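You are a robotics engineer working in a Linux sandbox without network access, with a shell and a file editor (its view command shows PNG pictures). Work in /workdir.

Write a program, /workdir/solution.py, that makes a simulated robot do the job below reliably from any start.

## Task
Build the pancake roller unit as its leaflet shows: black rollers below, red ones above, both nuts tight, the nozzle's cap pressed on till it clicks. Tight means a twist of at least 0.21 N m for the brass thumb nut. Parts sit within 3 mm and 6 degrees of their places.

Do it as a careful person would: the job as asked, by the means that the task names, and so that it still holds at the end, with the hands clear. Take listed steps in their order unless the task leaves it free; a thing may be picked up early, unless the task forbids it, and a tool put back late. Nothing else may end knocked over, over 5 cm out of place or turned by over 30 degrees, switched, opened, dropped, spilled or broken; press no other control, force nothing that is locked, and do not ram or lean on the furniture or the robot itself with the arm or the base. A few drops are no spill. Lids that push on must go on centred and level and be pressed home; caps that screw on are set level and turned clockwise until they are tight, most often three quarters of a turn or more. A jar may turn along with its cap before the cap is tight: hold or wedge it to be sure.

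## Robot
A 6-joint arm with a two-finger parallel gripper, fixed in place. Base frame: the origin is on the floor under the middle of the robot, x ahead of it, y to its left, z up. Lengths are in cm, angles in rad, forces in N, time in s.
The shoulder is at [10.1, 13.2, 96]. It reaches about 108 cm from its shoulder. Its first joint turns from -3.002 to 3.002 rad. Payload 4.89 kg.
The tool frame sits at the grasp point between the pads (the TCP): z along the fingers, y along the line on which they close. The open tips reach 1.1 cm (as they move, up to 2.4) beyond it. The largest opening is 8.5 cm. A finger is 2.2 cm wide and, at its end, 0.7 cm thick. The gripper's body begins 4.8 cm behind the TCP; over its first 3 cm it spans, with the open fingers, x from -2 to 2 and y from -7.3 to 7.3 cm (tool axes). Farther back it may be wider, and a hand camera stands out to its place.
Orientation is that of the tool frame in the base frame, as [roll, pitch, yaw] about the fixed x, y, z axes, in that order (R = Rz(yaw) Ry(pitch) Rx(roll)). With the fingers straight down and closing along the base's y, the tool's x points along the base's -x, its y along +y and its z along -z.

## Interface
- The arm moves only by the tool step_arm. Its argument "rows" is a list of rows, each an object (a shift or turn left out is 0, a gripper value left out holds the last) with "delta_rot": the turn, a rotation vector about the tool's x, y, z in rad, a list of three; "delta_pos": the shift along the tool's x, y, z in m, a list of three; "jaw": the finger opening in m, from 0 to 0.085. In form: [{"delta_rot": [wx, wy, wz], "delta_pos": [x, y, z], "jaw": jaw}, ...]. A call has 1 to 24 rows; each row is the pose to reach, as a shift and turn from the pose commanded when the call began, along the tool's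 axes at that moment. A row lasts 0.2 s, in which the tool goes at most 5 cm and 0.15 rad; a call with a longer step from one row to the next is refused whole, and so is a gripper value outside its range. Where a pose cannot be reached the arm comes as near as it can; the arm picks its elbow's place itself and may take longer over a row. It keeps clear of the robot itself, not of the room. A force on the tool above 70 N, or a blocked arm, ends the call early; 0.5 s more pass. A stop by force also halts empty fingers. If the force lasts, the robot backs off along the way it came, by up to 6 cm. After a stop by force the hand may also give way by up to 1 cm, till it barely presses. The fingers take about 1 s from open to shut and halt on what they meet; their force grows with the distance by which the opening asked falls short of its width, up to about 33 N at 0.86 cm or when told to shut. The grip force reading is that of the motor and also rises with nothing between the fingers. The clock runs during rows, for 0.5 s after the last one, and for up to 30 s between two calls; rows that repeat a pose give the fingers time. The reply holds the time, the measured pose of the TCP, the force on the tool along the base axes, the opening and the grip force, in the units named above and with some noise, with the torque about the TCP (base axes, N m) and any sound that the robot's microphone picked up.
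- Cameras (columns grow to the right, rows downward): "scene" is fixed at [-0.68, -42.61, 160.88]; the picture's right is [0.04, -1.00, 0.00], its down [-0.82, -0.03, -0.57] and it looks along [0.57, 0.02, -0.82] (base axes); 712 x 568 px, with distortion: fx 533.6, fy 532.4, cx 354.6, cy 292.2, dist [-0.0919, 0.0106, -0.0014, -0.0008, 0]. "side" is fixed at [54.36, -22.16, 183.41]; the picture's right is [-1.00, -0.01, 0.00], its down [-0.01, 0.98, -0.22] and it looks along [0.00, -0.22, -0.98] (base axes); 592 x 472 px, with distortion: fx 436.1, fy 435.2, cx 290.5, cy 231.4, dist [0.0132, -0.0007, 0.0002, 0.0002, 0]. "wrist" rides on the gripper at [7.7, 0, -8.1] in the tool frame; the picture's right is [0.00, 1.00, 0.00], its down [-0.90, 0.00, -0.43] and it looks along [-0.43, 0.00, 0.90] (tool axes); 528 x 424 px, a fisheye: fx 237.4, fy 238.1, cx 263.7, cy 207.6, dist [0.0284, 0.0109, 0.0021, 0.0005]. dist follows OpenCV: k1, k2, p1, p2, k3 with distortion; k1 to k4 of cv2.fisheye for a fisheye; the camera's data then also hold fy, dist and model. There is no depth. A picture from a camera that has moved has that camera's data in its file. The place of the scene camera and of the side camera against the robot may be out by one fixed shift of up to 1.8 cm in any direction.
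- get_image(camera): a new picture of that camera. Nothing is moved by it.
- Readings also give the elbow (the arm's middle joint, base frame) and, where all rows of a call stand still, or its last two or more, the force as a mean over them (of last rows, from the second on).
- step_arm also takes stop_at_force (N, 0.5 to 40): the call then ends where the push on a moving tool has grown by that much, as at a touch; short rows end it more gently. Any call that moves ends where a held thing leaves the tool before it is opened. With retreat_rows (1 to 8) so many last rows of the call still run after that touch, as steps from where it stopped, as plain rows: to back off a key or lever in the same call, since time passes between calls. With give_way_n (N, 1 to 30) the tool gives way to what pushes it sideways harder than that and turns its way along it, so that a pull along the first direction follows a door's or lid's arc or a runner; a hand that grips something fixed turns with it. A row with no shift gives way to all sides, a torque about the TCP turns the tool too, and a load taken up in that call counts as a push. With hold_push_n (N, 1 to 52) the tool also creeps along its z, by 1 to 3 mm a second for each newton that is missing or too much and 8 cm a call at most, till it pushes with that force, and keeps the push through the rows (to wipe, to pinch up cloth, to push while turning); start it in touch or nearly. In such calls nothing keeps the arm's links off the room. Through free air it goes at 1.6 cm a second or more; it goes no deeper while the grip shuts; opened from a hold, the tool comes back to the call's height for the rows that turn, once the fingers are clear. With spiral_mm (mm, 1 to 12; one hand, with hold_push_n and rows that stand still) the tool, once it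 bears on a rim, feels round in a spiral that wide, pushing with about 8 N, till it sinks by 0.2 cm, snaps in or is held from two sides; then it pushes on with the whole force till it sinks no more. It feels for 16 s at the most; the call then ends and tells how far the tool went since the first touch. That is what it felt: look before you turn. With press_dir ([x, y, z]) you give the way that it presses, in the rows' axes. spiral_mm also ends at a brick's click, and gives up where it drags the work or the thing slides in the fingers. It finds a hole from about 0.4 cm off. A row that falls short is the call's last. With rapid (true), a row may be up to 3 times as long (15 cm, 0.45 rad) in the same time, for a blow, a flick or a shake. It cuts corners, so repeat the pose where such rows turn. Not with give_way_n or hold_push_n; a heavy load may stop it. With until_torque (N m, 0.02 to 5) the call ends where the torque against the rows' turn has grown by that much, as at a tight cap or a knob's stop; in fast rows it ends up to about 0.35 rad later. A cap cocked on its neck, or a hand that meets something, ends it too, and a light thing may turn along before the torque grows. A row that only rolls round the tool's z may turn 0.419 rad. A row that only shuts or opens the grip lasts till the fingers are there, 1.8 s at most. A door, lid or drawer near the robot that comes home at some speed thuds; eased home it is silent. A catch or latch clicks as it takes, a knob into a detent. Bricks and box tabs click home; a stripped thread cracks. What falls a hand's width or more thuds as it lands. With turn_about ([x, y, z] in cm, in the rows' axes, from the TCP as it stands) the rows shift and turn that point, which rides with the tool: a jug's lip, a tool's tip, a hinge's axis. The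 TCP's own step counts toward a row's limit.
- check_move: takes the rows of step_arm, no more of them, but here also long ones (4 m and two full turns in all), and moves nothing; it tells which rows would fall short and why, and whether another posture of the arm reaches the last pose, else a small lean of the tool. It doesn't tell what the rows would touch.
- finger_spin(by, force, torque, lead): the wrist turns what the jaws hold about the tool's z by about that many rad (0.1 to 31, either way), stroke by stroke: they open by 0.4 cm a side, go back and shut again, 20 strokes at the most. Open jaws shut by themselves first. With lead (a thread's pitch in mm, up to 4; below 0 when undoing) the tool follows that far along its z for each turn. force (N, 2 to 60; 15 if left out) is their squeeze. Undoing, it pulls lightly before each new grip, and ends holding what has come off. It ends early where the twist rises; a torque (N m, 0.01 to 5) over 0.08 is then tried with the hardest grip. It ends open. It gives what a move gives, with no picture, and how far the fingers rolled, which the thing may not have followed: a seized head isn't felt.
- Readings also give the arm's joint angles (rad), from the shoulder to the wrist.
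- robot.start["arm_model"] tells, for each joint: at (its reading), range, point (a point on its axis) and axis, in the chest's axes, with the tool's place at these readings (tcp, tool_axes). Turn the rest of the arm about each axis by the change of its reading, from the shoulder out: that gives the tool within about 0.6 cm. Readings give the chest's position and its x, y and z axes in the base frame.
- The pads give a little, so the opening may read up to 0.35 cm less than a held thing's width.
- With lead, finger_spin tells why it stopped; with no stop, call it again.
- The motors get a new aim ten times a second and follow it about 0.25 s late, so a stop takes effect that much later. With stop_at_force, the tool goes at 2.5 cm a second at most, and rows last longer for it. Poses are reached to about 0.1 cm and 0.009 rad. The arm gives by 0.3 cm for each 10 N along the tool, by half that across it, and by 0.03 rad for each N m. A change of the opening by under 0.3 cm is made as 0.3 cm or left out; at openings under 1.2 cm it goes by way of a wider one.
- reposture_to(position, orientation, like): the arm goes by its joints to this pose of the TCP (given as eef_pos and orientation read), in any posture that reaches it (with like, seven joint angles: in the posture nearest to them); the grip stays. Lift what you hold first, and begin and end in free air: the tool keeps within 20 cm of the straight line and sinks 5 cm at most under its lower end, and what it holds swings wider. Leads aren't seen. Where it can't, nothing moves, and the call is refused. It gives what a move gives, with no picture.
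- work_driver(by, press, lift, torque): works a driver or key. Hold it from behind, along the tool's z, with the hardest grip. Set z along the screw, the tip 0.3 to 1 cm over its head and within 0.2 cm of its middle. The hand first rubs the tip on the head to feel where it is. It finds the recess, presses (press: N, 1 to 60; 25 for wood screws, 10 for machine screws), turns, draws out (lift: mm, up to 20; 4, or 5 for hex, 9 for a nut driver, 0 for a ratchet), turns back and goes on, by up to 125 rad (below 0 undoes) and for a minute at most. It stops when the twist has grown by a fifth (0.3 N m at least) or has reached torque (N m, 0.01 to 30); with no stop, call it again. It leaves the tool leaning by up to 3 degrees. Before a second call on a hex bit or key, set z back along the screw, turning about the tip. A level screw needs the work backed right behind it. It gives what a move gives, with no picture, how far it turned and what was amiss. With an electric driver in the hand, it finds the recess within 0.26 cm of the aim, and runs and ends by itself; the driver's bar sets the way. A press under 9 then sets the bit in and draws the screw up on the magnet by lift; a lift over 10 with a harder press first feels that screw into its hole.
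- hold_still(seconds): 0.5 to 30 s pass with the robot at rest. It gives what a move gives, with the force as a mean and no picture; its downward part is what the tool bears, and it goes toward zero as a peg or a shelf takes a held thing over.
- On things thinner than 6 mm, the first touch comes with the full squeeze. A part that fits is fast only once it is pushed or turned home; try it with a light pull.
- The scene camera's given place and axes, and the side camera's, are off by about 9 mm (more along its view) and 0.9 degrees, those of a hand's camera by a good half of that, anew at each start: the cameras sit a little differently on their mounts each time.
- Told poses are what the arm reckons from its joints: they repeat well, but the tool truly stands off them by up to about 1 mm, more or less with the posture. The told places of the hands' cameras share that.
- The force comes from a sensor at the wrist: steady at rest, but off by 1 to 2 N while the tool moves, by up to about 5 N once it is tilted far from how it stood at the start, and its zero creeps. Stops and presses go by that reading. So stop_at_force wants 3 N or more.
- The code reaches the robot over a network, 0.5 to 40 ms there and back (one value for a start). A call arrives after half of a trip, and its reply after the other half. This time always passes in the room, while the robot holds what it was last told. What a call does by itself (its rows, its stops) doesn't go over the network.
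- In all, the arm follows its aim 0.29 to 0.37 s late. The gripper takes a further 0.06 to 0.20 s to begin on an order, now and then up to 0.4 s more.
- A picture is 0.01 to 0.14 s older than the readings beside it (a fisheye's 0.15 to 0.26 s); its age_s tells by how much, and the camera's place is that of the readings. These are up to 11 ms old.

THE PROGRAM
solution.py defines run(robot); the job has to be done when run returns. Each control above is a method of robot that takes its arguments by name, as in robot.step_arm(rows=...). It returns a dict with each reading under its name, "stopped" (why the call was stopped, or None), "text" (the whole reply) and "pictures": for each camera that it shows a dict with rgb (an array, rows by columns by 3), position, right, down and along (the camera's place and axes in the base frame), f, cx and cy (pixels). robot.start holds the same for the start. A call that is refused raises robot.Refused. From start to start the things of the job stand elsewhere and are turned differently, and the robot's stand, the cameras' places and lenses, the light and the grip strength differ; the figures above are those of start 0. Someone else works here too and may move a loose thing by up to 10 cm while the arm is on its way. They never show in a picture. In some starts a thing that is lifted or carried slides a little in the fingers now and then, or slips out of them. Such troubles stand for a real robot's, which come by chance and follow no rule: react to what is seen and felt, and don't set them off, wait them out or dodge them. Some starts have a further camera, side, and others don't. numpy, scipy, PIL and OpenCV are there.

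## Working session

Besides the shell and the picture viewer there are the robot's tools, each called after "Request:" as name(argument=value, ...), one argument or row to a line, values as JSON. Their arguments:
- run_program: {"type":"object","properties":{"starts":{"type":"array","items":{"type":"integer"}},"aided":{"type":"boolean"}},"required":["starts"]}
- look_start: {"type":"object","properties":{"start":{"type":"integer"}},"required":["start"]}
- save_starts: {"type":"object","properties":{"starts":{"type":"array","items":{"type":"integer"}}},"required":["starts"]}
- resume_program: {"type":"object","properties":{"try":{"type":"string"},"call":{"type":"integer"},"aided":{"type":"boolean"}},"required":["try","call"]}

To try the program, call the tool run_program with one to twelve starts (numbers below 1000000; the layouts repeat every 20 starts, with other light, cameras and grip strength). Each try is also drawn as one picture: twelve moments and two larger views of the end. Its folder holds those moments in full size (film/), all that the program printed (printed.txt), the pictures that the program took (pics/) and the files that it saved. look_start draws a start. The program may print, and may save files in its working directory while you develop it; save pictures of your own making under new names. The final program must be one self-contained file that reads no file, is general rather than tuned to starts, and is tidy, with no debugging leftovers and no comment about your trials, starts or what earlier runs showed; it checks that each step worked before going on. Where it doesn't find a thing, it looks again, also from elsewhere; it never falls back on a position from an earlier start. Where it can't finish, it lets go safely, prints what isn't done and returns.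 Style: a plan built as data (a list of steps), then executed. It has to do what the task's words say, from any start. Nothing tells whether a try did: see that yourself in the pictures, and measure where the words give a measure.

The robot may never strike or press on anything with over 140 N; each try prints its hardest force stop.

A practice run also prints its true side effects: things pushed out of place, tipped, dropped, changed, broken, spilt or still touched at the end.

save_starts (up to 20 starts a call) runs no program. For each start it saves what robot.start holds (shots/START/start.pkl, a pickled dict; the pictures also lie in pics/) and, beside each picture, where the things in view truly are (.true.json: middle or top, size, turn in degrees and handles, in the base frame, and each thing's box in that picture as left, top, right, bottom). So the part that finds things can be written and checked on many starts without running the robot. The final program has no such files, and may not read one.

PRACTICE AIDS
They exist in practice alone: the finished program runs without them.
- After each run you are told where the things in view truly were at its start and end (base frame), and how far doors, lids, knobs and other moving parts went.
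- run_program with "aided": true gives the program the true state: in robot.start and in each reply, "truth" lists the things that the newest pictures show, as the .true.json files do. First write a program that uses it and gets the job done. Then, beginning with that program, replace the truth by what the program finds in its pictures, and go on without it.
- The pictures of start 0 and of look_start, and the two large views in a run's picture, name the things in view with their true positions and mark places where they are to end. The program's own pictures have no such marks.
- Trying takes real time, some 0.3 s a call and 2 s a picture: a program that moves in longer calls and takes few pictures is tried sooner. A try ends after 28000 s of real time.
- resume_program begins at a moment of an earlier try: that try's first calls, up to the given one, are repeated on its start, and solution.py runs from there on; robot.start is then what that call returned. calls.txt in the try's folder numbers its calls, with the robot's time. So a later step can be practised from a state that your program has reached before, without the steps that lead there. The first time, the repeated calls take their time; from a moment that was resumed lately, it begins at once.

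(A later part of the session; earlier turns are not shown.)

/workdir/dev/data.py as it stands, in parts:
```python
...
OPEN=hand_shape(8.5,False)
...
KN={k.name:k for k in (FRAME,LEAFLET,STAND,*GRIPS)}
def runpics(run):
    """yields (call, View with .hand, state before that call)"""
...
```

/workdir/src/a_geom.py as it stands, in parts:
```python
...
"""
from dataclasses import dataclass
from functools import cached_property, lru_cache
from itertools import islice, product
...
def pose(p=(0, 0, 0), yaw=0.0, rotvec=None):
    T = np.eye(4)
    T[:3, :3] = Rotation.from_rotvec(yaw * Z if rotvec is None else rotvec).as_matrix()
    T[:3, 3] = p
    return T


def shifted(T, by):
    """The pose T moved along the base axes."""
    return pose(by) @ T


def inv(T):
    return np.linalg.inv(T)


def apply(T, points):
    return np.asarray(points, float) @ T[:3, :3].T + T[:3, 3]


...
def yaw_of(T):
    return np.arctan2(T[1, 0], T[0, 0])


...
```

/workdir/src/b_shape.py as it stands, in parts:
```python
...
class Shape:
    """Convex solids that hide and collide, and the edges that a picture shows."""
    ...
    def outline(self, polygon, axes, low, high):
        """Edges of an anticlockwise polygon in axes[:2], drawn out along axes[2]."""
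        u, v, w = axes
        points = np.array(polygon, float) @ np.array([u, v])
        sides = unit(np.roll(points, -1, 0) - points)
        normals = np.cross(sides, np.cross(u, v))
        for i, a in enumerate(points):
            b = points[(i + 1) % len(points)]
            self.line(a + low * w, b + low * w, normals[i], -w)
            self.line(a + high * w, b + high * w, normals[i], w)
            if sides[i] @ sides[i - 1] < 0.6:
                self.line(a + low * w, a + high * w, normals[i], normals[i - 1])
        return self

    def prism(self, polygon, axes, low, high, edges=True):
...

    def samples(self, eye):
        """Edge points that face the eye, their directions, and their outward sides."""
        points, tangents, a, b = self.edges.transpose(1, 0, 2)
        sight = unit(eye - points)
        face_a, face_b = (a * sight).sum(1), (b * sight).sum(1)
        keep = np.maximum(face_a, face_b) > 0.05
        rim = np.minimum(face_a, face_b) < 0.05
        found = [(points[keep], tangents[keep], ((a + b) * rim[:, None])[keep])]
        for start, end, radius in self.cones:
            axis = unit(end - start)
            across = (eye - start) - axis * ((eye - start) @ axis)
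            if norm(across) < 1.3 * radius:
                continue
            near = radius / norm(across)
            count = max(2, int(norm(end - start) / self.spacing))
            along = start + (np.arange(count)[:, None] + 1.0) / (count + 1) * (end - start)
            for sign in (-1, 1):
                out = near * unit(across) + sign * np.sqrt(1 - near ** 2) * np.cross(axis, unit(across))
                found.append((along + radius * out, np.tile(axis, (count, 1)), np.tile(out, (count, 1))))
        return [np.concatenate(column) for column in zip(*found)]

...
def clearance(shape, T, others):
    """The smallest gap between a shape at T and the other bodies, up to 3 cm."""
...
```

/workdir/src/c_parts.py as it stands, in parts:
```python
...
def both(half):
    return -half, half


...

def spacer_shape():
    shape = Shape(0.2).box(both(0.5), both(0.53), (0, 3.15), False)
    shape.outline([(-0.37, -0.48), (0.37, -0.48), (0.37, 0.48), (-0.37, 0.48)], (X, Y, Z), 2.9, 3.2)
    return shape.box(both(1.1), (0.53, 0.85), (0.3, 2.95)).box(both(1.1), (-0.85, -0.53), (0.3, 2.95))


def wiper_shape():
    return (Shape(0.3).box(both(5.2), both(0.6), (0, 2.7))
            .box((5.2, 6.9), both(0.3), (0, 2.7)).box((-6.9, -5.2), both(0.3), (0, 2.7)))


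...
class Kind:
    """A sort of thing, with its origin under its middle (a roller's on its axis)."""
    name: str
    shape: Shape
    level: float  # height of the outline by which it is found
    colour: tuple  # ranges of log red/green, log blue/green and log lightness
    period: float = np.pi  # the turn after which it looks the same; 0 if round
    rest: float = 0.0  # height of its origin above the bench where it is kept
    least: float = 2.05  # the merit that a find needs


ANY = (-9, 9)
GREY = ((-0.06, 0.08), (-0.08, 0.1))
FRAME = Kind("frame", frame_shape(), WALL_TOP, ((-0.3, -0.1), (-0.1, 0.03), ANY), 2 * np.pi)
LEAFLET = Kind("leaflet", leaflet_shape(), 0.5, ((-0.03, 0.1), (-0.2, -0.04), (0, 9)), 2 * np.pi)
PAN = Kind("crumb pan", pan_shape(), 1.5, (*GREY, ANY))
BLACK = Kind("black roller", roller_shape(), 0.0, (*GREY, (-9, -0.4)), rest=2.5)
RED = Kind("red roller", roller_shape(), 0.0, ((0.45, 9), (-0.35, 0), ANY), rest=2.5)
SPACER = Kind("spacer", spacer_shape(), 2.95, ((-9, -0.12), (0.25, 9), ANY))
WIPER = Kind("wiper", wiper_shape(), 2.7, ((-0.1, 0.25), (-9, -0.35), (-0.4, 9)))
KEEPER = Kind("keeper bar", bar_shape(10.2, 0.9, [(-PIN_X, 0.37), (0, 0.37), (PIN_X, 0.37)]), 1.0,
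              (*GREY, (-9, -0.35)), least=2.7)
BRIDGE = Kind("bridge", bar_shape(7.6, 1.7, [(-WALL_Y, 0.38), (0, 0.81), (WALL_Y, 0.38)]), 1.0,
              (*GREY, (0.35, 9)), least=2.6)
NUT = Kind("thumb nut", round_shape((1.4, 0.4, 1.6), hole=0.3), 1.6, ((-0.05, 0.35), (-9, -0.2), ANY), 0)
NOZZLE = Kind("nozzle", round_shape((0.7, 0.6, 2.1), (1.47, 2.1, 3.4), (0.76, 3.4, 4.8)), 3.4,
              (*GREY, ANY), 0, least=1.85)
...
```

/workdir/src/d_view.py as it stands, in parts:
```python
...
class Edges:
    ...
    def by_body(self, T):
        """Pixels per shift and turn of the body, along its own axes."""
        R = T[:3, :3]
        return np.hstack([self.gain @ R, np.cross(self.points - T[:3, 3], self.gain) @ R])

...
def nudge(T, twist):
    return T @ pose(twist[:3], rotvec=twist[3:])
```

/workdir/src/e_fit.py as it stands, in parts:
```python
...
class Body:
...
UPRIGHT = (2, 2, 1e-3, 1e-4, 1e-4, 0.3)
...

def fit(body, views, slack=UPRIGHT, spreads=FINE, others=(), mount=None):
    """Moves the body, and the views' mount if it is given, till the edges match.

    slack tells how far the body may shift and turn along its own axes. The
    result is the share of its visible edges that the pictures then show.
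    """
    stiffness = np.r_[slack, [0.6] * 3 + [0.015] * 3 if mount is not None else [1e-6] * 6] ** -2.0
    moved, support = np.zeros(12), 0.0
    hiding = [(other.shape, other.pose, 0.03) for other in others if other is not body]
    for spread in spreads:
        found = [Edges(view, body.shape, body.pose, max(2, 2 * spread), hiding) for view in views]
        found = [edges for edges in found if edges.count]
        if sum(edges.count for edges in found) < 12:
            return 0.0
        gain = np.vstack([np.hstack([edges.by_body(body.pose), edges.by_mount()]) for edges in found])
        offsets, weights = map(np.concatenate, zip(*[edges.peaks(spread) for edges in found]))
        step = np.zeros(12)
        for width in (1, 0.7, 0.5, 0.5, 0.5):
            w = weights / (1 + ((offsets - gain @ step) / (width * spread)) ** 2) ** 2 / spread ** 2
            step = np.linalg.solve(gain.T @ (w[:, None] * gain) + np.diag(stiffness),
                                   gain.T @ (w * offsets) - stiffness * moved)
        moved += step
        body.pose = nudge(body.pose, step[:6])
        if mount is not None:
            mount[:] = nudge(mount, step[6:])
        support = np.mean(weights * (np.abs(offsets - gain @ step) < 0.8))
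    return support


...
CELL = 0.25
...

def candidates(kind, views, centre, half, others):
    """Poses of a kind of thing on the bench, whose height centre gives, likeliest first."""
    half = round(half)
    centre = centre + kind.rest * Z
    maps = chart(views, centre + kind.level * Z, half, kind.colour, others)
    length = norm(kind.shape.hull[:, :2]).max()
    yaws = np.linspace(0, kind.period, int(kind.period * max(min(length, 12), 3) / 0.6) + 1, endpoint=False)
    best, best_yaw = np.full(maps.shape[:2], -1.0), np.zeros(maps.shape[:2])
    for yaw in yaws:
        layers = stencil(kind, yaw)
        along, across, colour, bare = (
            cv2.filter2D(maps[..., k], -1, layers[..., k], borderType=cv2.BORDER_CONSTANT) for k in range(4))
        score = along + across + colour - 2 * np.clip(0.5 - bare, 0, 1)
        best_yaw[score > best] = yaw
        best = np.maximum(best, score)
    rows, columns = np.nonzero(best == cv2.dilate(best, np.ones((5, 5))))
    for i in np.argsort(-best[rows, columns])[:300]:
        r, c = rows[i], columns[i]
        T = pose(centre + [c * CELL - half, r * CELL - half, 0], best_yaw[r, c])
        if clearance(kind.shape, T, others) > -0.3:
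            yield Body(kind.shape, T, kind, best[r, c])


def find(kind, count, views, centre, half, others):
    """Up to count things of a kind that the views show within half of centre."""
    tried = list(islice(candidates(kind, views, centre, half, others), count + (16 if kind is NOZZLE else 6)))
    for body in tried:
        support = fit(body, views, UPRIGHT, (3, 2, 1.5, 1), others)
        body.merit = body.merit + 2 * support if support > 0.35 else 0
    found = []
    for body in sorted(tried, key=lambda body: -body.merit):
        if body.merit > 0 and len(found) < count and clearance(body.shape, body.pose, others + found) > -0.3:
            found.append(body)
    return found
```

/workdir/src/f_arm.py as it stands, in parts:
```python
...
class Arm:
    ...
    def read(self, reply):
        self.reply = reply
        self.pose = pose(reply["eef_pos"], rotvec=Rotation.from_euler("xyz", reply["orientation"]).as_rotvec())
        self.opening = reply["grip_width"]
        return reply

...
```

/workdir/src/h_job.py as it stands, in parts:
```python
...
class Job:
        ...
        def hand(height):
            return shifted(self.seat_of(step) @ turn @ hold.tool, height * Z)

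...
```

View /tmp/a.png

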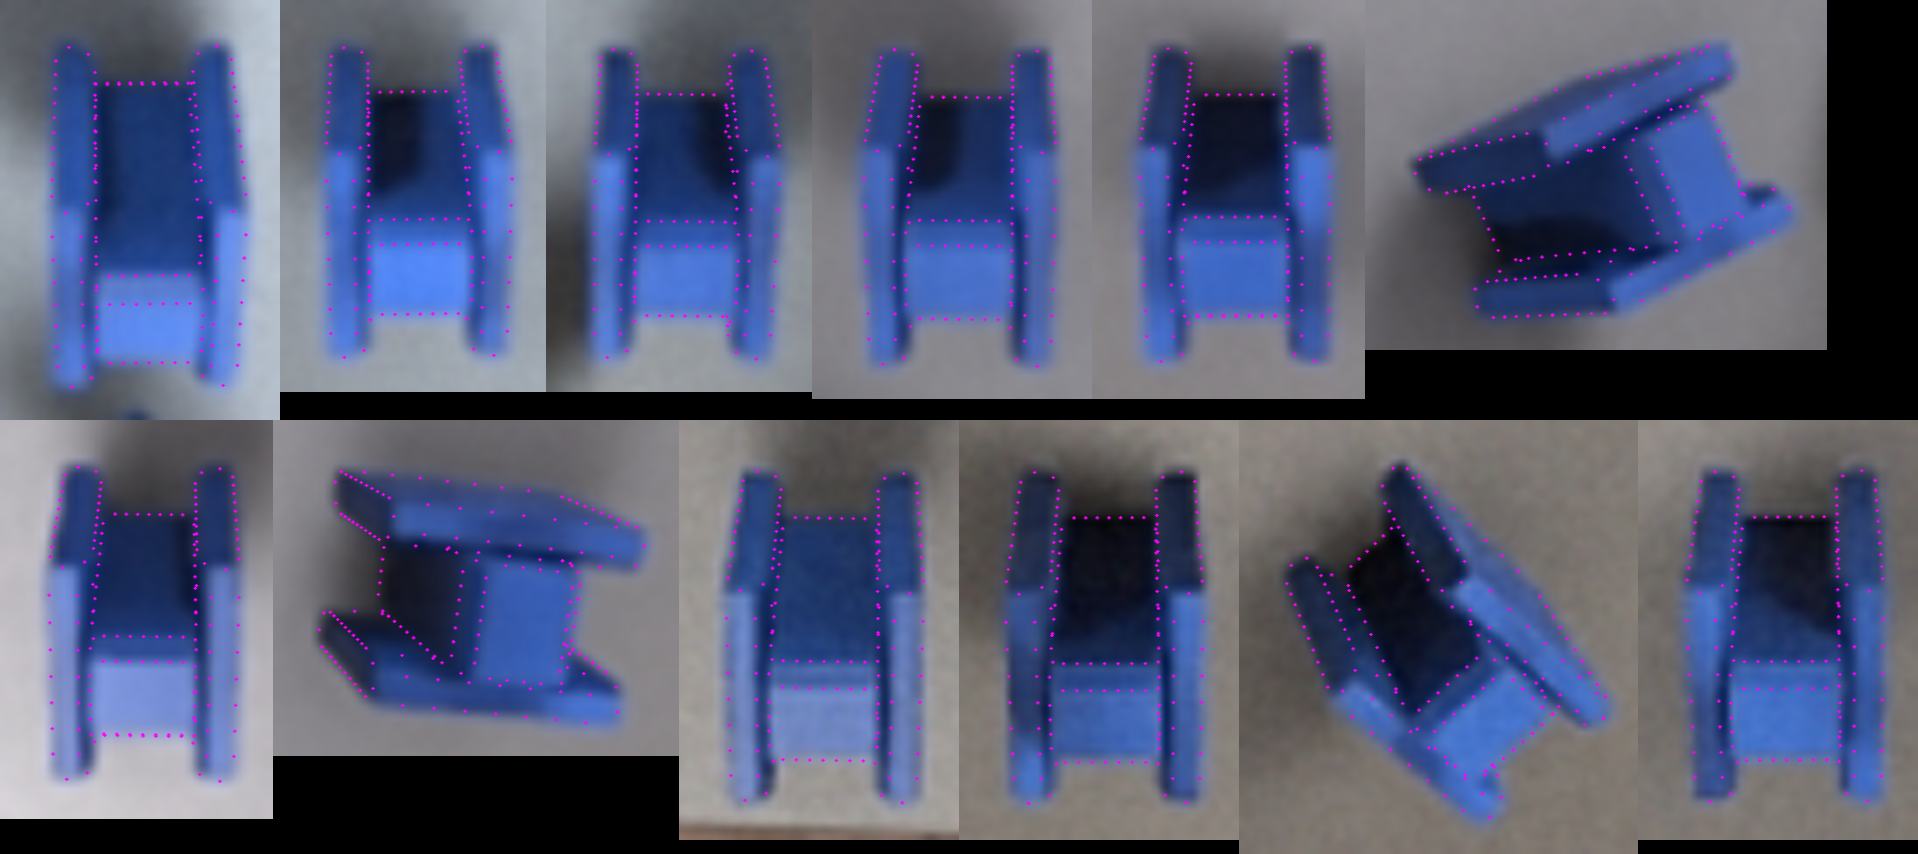

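```bash
cd /workdir && cp -r src /tmp/src_old && python3 - <<'E'
def sub(f,a,b):
    s=open(f).read(); assert s.count(a)==1,(f,a,s.count(a)); open(f,'w').write(s.replace(a,b))
f='src/b_shape.py'
sub(f,"sides[i] @ sides[i - 1] < 0.6","sides[i] @ sides[i - 1] < 0.87")
sub(f,'''    def samples(self, eye):''','''    def moved(self, T):
        shape, R = Shape(self.spacing), T[:3, :3]
        shape.solids = [(normals @ R.T, offsets + normals @ R.T @ T[:3, 3]) for normals, offsets in self.solids]
        shape.hull = apply(T, self.hull)
        shape.cones = [(apply(T, start), apply(T, end), radius) for start, end, radius in self.cones]
        shape.edges = self.edges @ R.T + np.outer([1, 0, 0, 0], T[:3, 3])
        return shape

    def samples(self, eye):''')
f='src/c_parts.py'
s=open(f).read(); i=s.index("def spacer_shape"); j=s.index("def wiper_shape")
s=s[:i]+'''def spacer_shape():
    flank = [(0.36, 0), (0.5, 0.22), (0.5, 2.98), (0.36, 3.2)]
    flange = [(0.6, 0.38), (0.84, 0.38), (0.84, 2.82), (0.6, 2.82), (0.47, 2.57), (0.47, 0.63)]
    shape = Shape(0.2).prism(flank + [(-x, z) for x, z in flank[::-1]], (X, Z, Y), *both(0.47))
    return shape.prism(flange, (Y, Z, X), *both(1.09)).prism(flange, (-Y, Z, X), *both(1.09))


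'''+s[j:]
s=s.replace('spacer_shape(), 2.95,','spacer_shape(), 2.82,')
s=s.replace('''    least: float = 2.05  # the merit that a find needs
''','''    least: float = 2.05  # the merit that a find needs
    righted: "Kind" = None  # if it has fallen over: what it is once stood up
    fall: np.ndarray = None  # and the pose of that in it

    @property
    def upright(self):
        return self.righted.upright if self.righted else self


def fallen(kind, level, period, spin=0.0, tilt=np.pi / 2, **changes):
    """The kind, spun about its axis and then tipped over with its top towards -x."""
    turn = pose(rotvec=-tilt * Y) @ pose(yaw=spin)
    hull = apply(turn, kind.shape.hull)
    fall = shifted(turn, [-(hull[:, 0].min() + hull[:, 0].max()) / 2, 0, -hull[:, 2].min()])
    return replace(kind, name=f"fallen {kind.name}", shape=kind.shape.moved(fall), level=level,
                   period=period, righted=kind, fall=fall, **changes)
''')
s+='''SPACER_ON_EDGE = fallen(SPACER, 2.18, np.pi)
SPACER_ON_FACE = fallen(SPACER, 1.68, np.pi, spin=np.pi / 2)
'''
open(f,'w').write(s)
sub('src/a_geom.py',"import dataclass\n","import dataclass, replace\n")
f='src/e_fit.py'
sub(f,"others=(), mount=None):","others=(), mount=None, pivot=None):")
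sub(f,'''    slack tells how far the body may shift and turn along its own axes. The
    result is the share of its visible edges that the pictures then show.
    """
''','''    slack tells how far the body may shift and turn along the axes of the pivot,
    by default its own. The result is the share of its visible edges that the
    pictures then show.
    """
    pivot = body.pose if pivot is None else pivot
    in_pivot = inv(pivot) @ body.pose
''')
sub(f,"edges.by_body(body.pose)","edges.by_body(pivot)")
sub(f,"        body.pose = nudge(body.pose, step[:6])\n","        pivot = nudge(pivot, step[:6])\n        body.pose = pivot @ in_pivot\n")
s=open(f).read(); i=s.index("def find(")
s=s[:i]+'''def find(kinds, count, views, centre, half, others):
    """Up to count things of these kinds that the views show within half of centre."""
    tried = [body for kind in kinds for body in
             islice(candidates(kind, views, centre, half, others), count + (16 if kind is NOZZLE else 6))]
    for body in tried:
        support = fit(body, views, UPRIGHT, (3, 2, 1.5, 1), others)
        body.merit = body.merit + 2 * support if support > 0.35 else 0
    found = []
    for body in sorted(tried, key=lambda body: -body.merit):
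        if body.merit > body.kind.least and len(found) < count and is_free(body, others + found):
            found.append(body)
    return found
'''
s=s.replace('''        T = pose(centre + [c * CELL - half, r * CELL - half, 0], best_yaw[r, c])
        if clearance(kind.shape, T, others) > -0.3:
            yield Body(kind.shape, T, kind, best[r, c])
''','''        T = pose(centre + [c * CELL - half, r * CELL - half, 0], best_yaw[r, c])
        body = Body(kind.shape, T, kind, best[r, c])
        if is_free(body, others):
            yield body
''')
s=s.replace('''def candidates(''','''def is_free(body, others):
    return clearance(body.shape, body.pose, others) > -0.3


def candidates(''')
open(f,'w').write(s)
E
cd dev && cat > s2.py <<'E'
from data import *
import sys
for run,c0,c1,truthxy in (('014_start1',129,140,(65,-58.7)),('014_start3',159,166,(33.2,-66)),('009',0,0,None)):
    if not truthxy: continue
    P=[(c,v,s) for c,v,s in runpics(run) if c0<=c<=c1 and v.hand[2,3]>95][::-1][:4]
    V=[v for c,v,s in P]; s=P[0][2]
    for v in V: v.blockers=[(OPEN,v.hand,.1)]
    others=[Body(KN[n].shape,T,KN[n]) for n,T in s['fixed']+s['built']+s['loose'] if n and n!='spacer']
    print(run,[c for c,v,s in P])
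    for k in (SPACER,SPACER_ON_EDGE,SPACER_ON_FACE):
        k.least=0
        r=find([k],2,V,np.r_[truthxy,s['bench']],25,others)
        print(k.name,[(round(float(b.merit),2),b.pose[:2,3].round(1).tolist(),round(np.degrees(yaw_of(b.pose))),round(fit(b,V),2)) for b in r])
# upright spacers against the fallen models
for run in ('014_start1','014_start2','014_start3','014_start4'):
    P=[(c,v,s) for c,v,s in runpics(run)][::-1][:15]; V=[v for c,v,s in P]; s=P[0][2]
    for v in V: v.blockers=[(OPEN,v.hand,.1)]
    others=[Body(KN[n].shape,T,KN[n]) for n,T in s['fixed']+s['built']+s['loose'] if n and n!='spacer']
    for k in (SPACER,SPACER_ON_EDGE,SPACER_ON_FACE):
        r=find([k],5,V,s['fixed'][0][1][:3,3],58,others)
        print(run,k.name,[round(float(b.merit),2) for b in r])
E
python3 s2.py
```

```text
014_start1 [129, 131, 133, 135]
spacer [(1.32, [76.5, -41.3], 50, np.float64(0.4)), (1.23, [80.6, -37.8], 44, np.float64(0.34))]
fallen spacer [(1.95, [64.9, -58.7], 150, np.float64(0.37))]
fallen spacer [(3.28, [65.0, -58.6], 151, np.float64(0.78)), (1.05, [79.5, -38.2], 150, np.float64(0.31))]
014_start3 [160, 162, 164, 166]
spacer [(2.6, [33.3, -65.9], 147, np.float64(0.54))]
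fallen spacer [(3.37, [33.1, -65.9], 145, np.float64(0.88)), (1.52, [55.0, -44.5], 138, np.float64(0.44))]
fallen spacer [(2.54, [33.2, -65.8], 145, np.float64(0.57)), (1.07, [54.2, -45.2], 59, np.float64(0.39))]
014_start1 spacer [2.8, 2.72, 2.68, 2.55]
014_start1 fallen spacer [2.0, 1.98, 1.91, 1.87]
014_start1 fallen spacer []
014_start2 spacer [2.89, 2.86, 2.84, 2.74]
014_start2 fallen spacer [2.07, 2.0, 2.0, 1.95]
014_start2 fallen spacer [1.99, 1.27]
014_start3 spacer [3.03, 3.01, 2.98, 2.97, 1.49]
014_start3 fallen spacer [2.19, 2.19, 2.15, 2.03]
014_start3 fallen spacer [2.07, 1.99, 1.94, 1.25]
014_start4 spacer [3.05, 3.01, 2.97, 2.84, 1.51]
014_start4 fallen spacer [2.21, 2.2, 2.11, 2.03, 1.31]
014_start4 fallen spacer [2.03, 2.0, 1.98, 1.93, 1.36]
```

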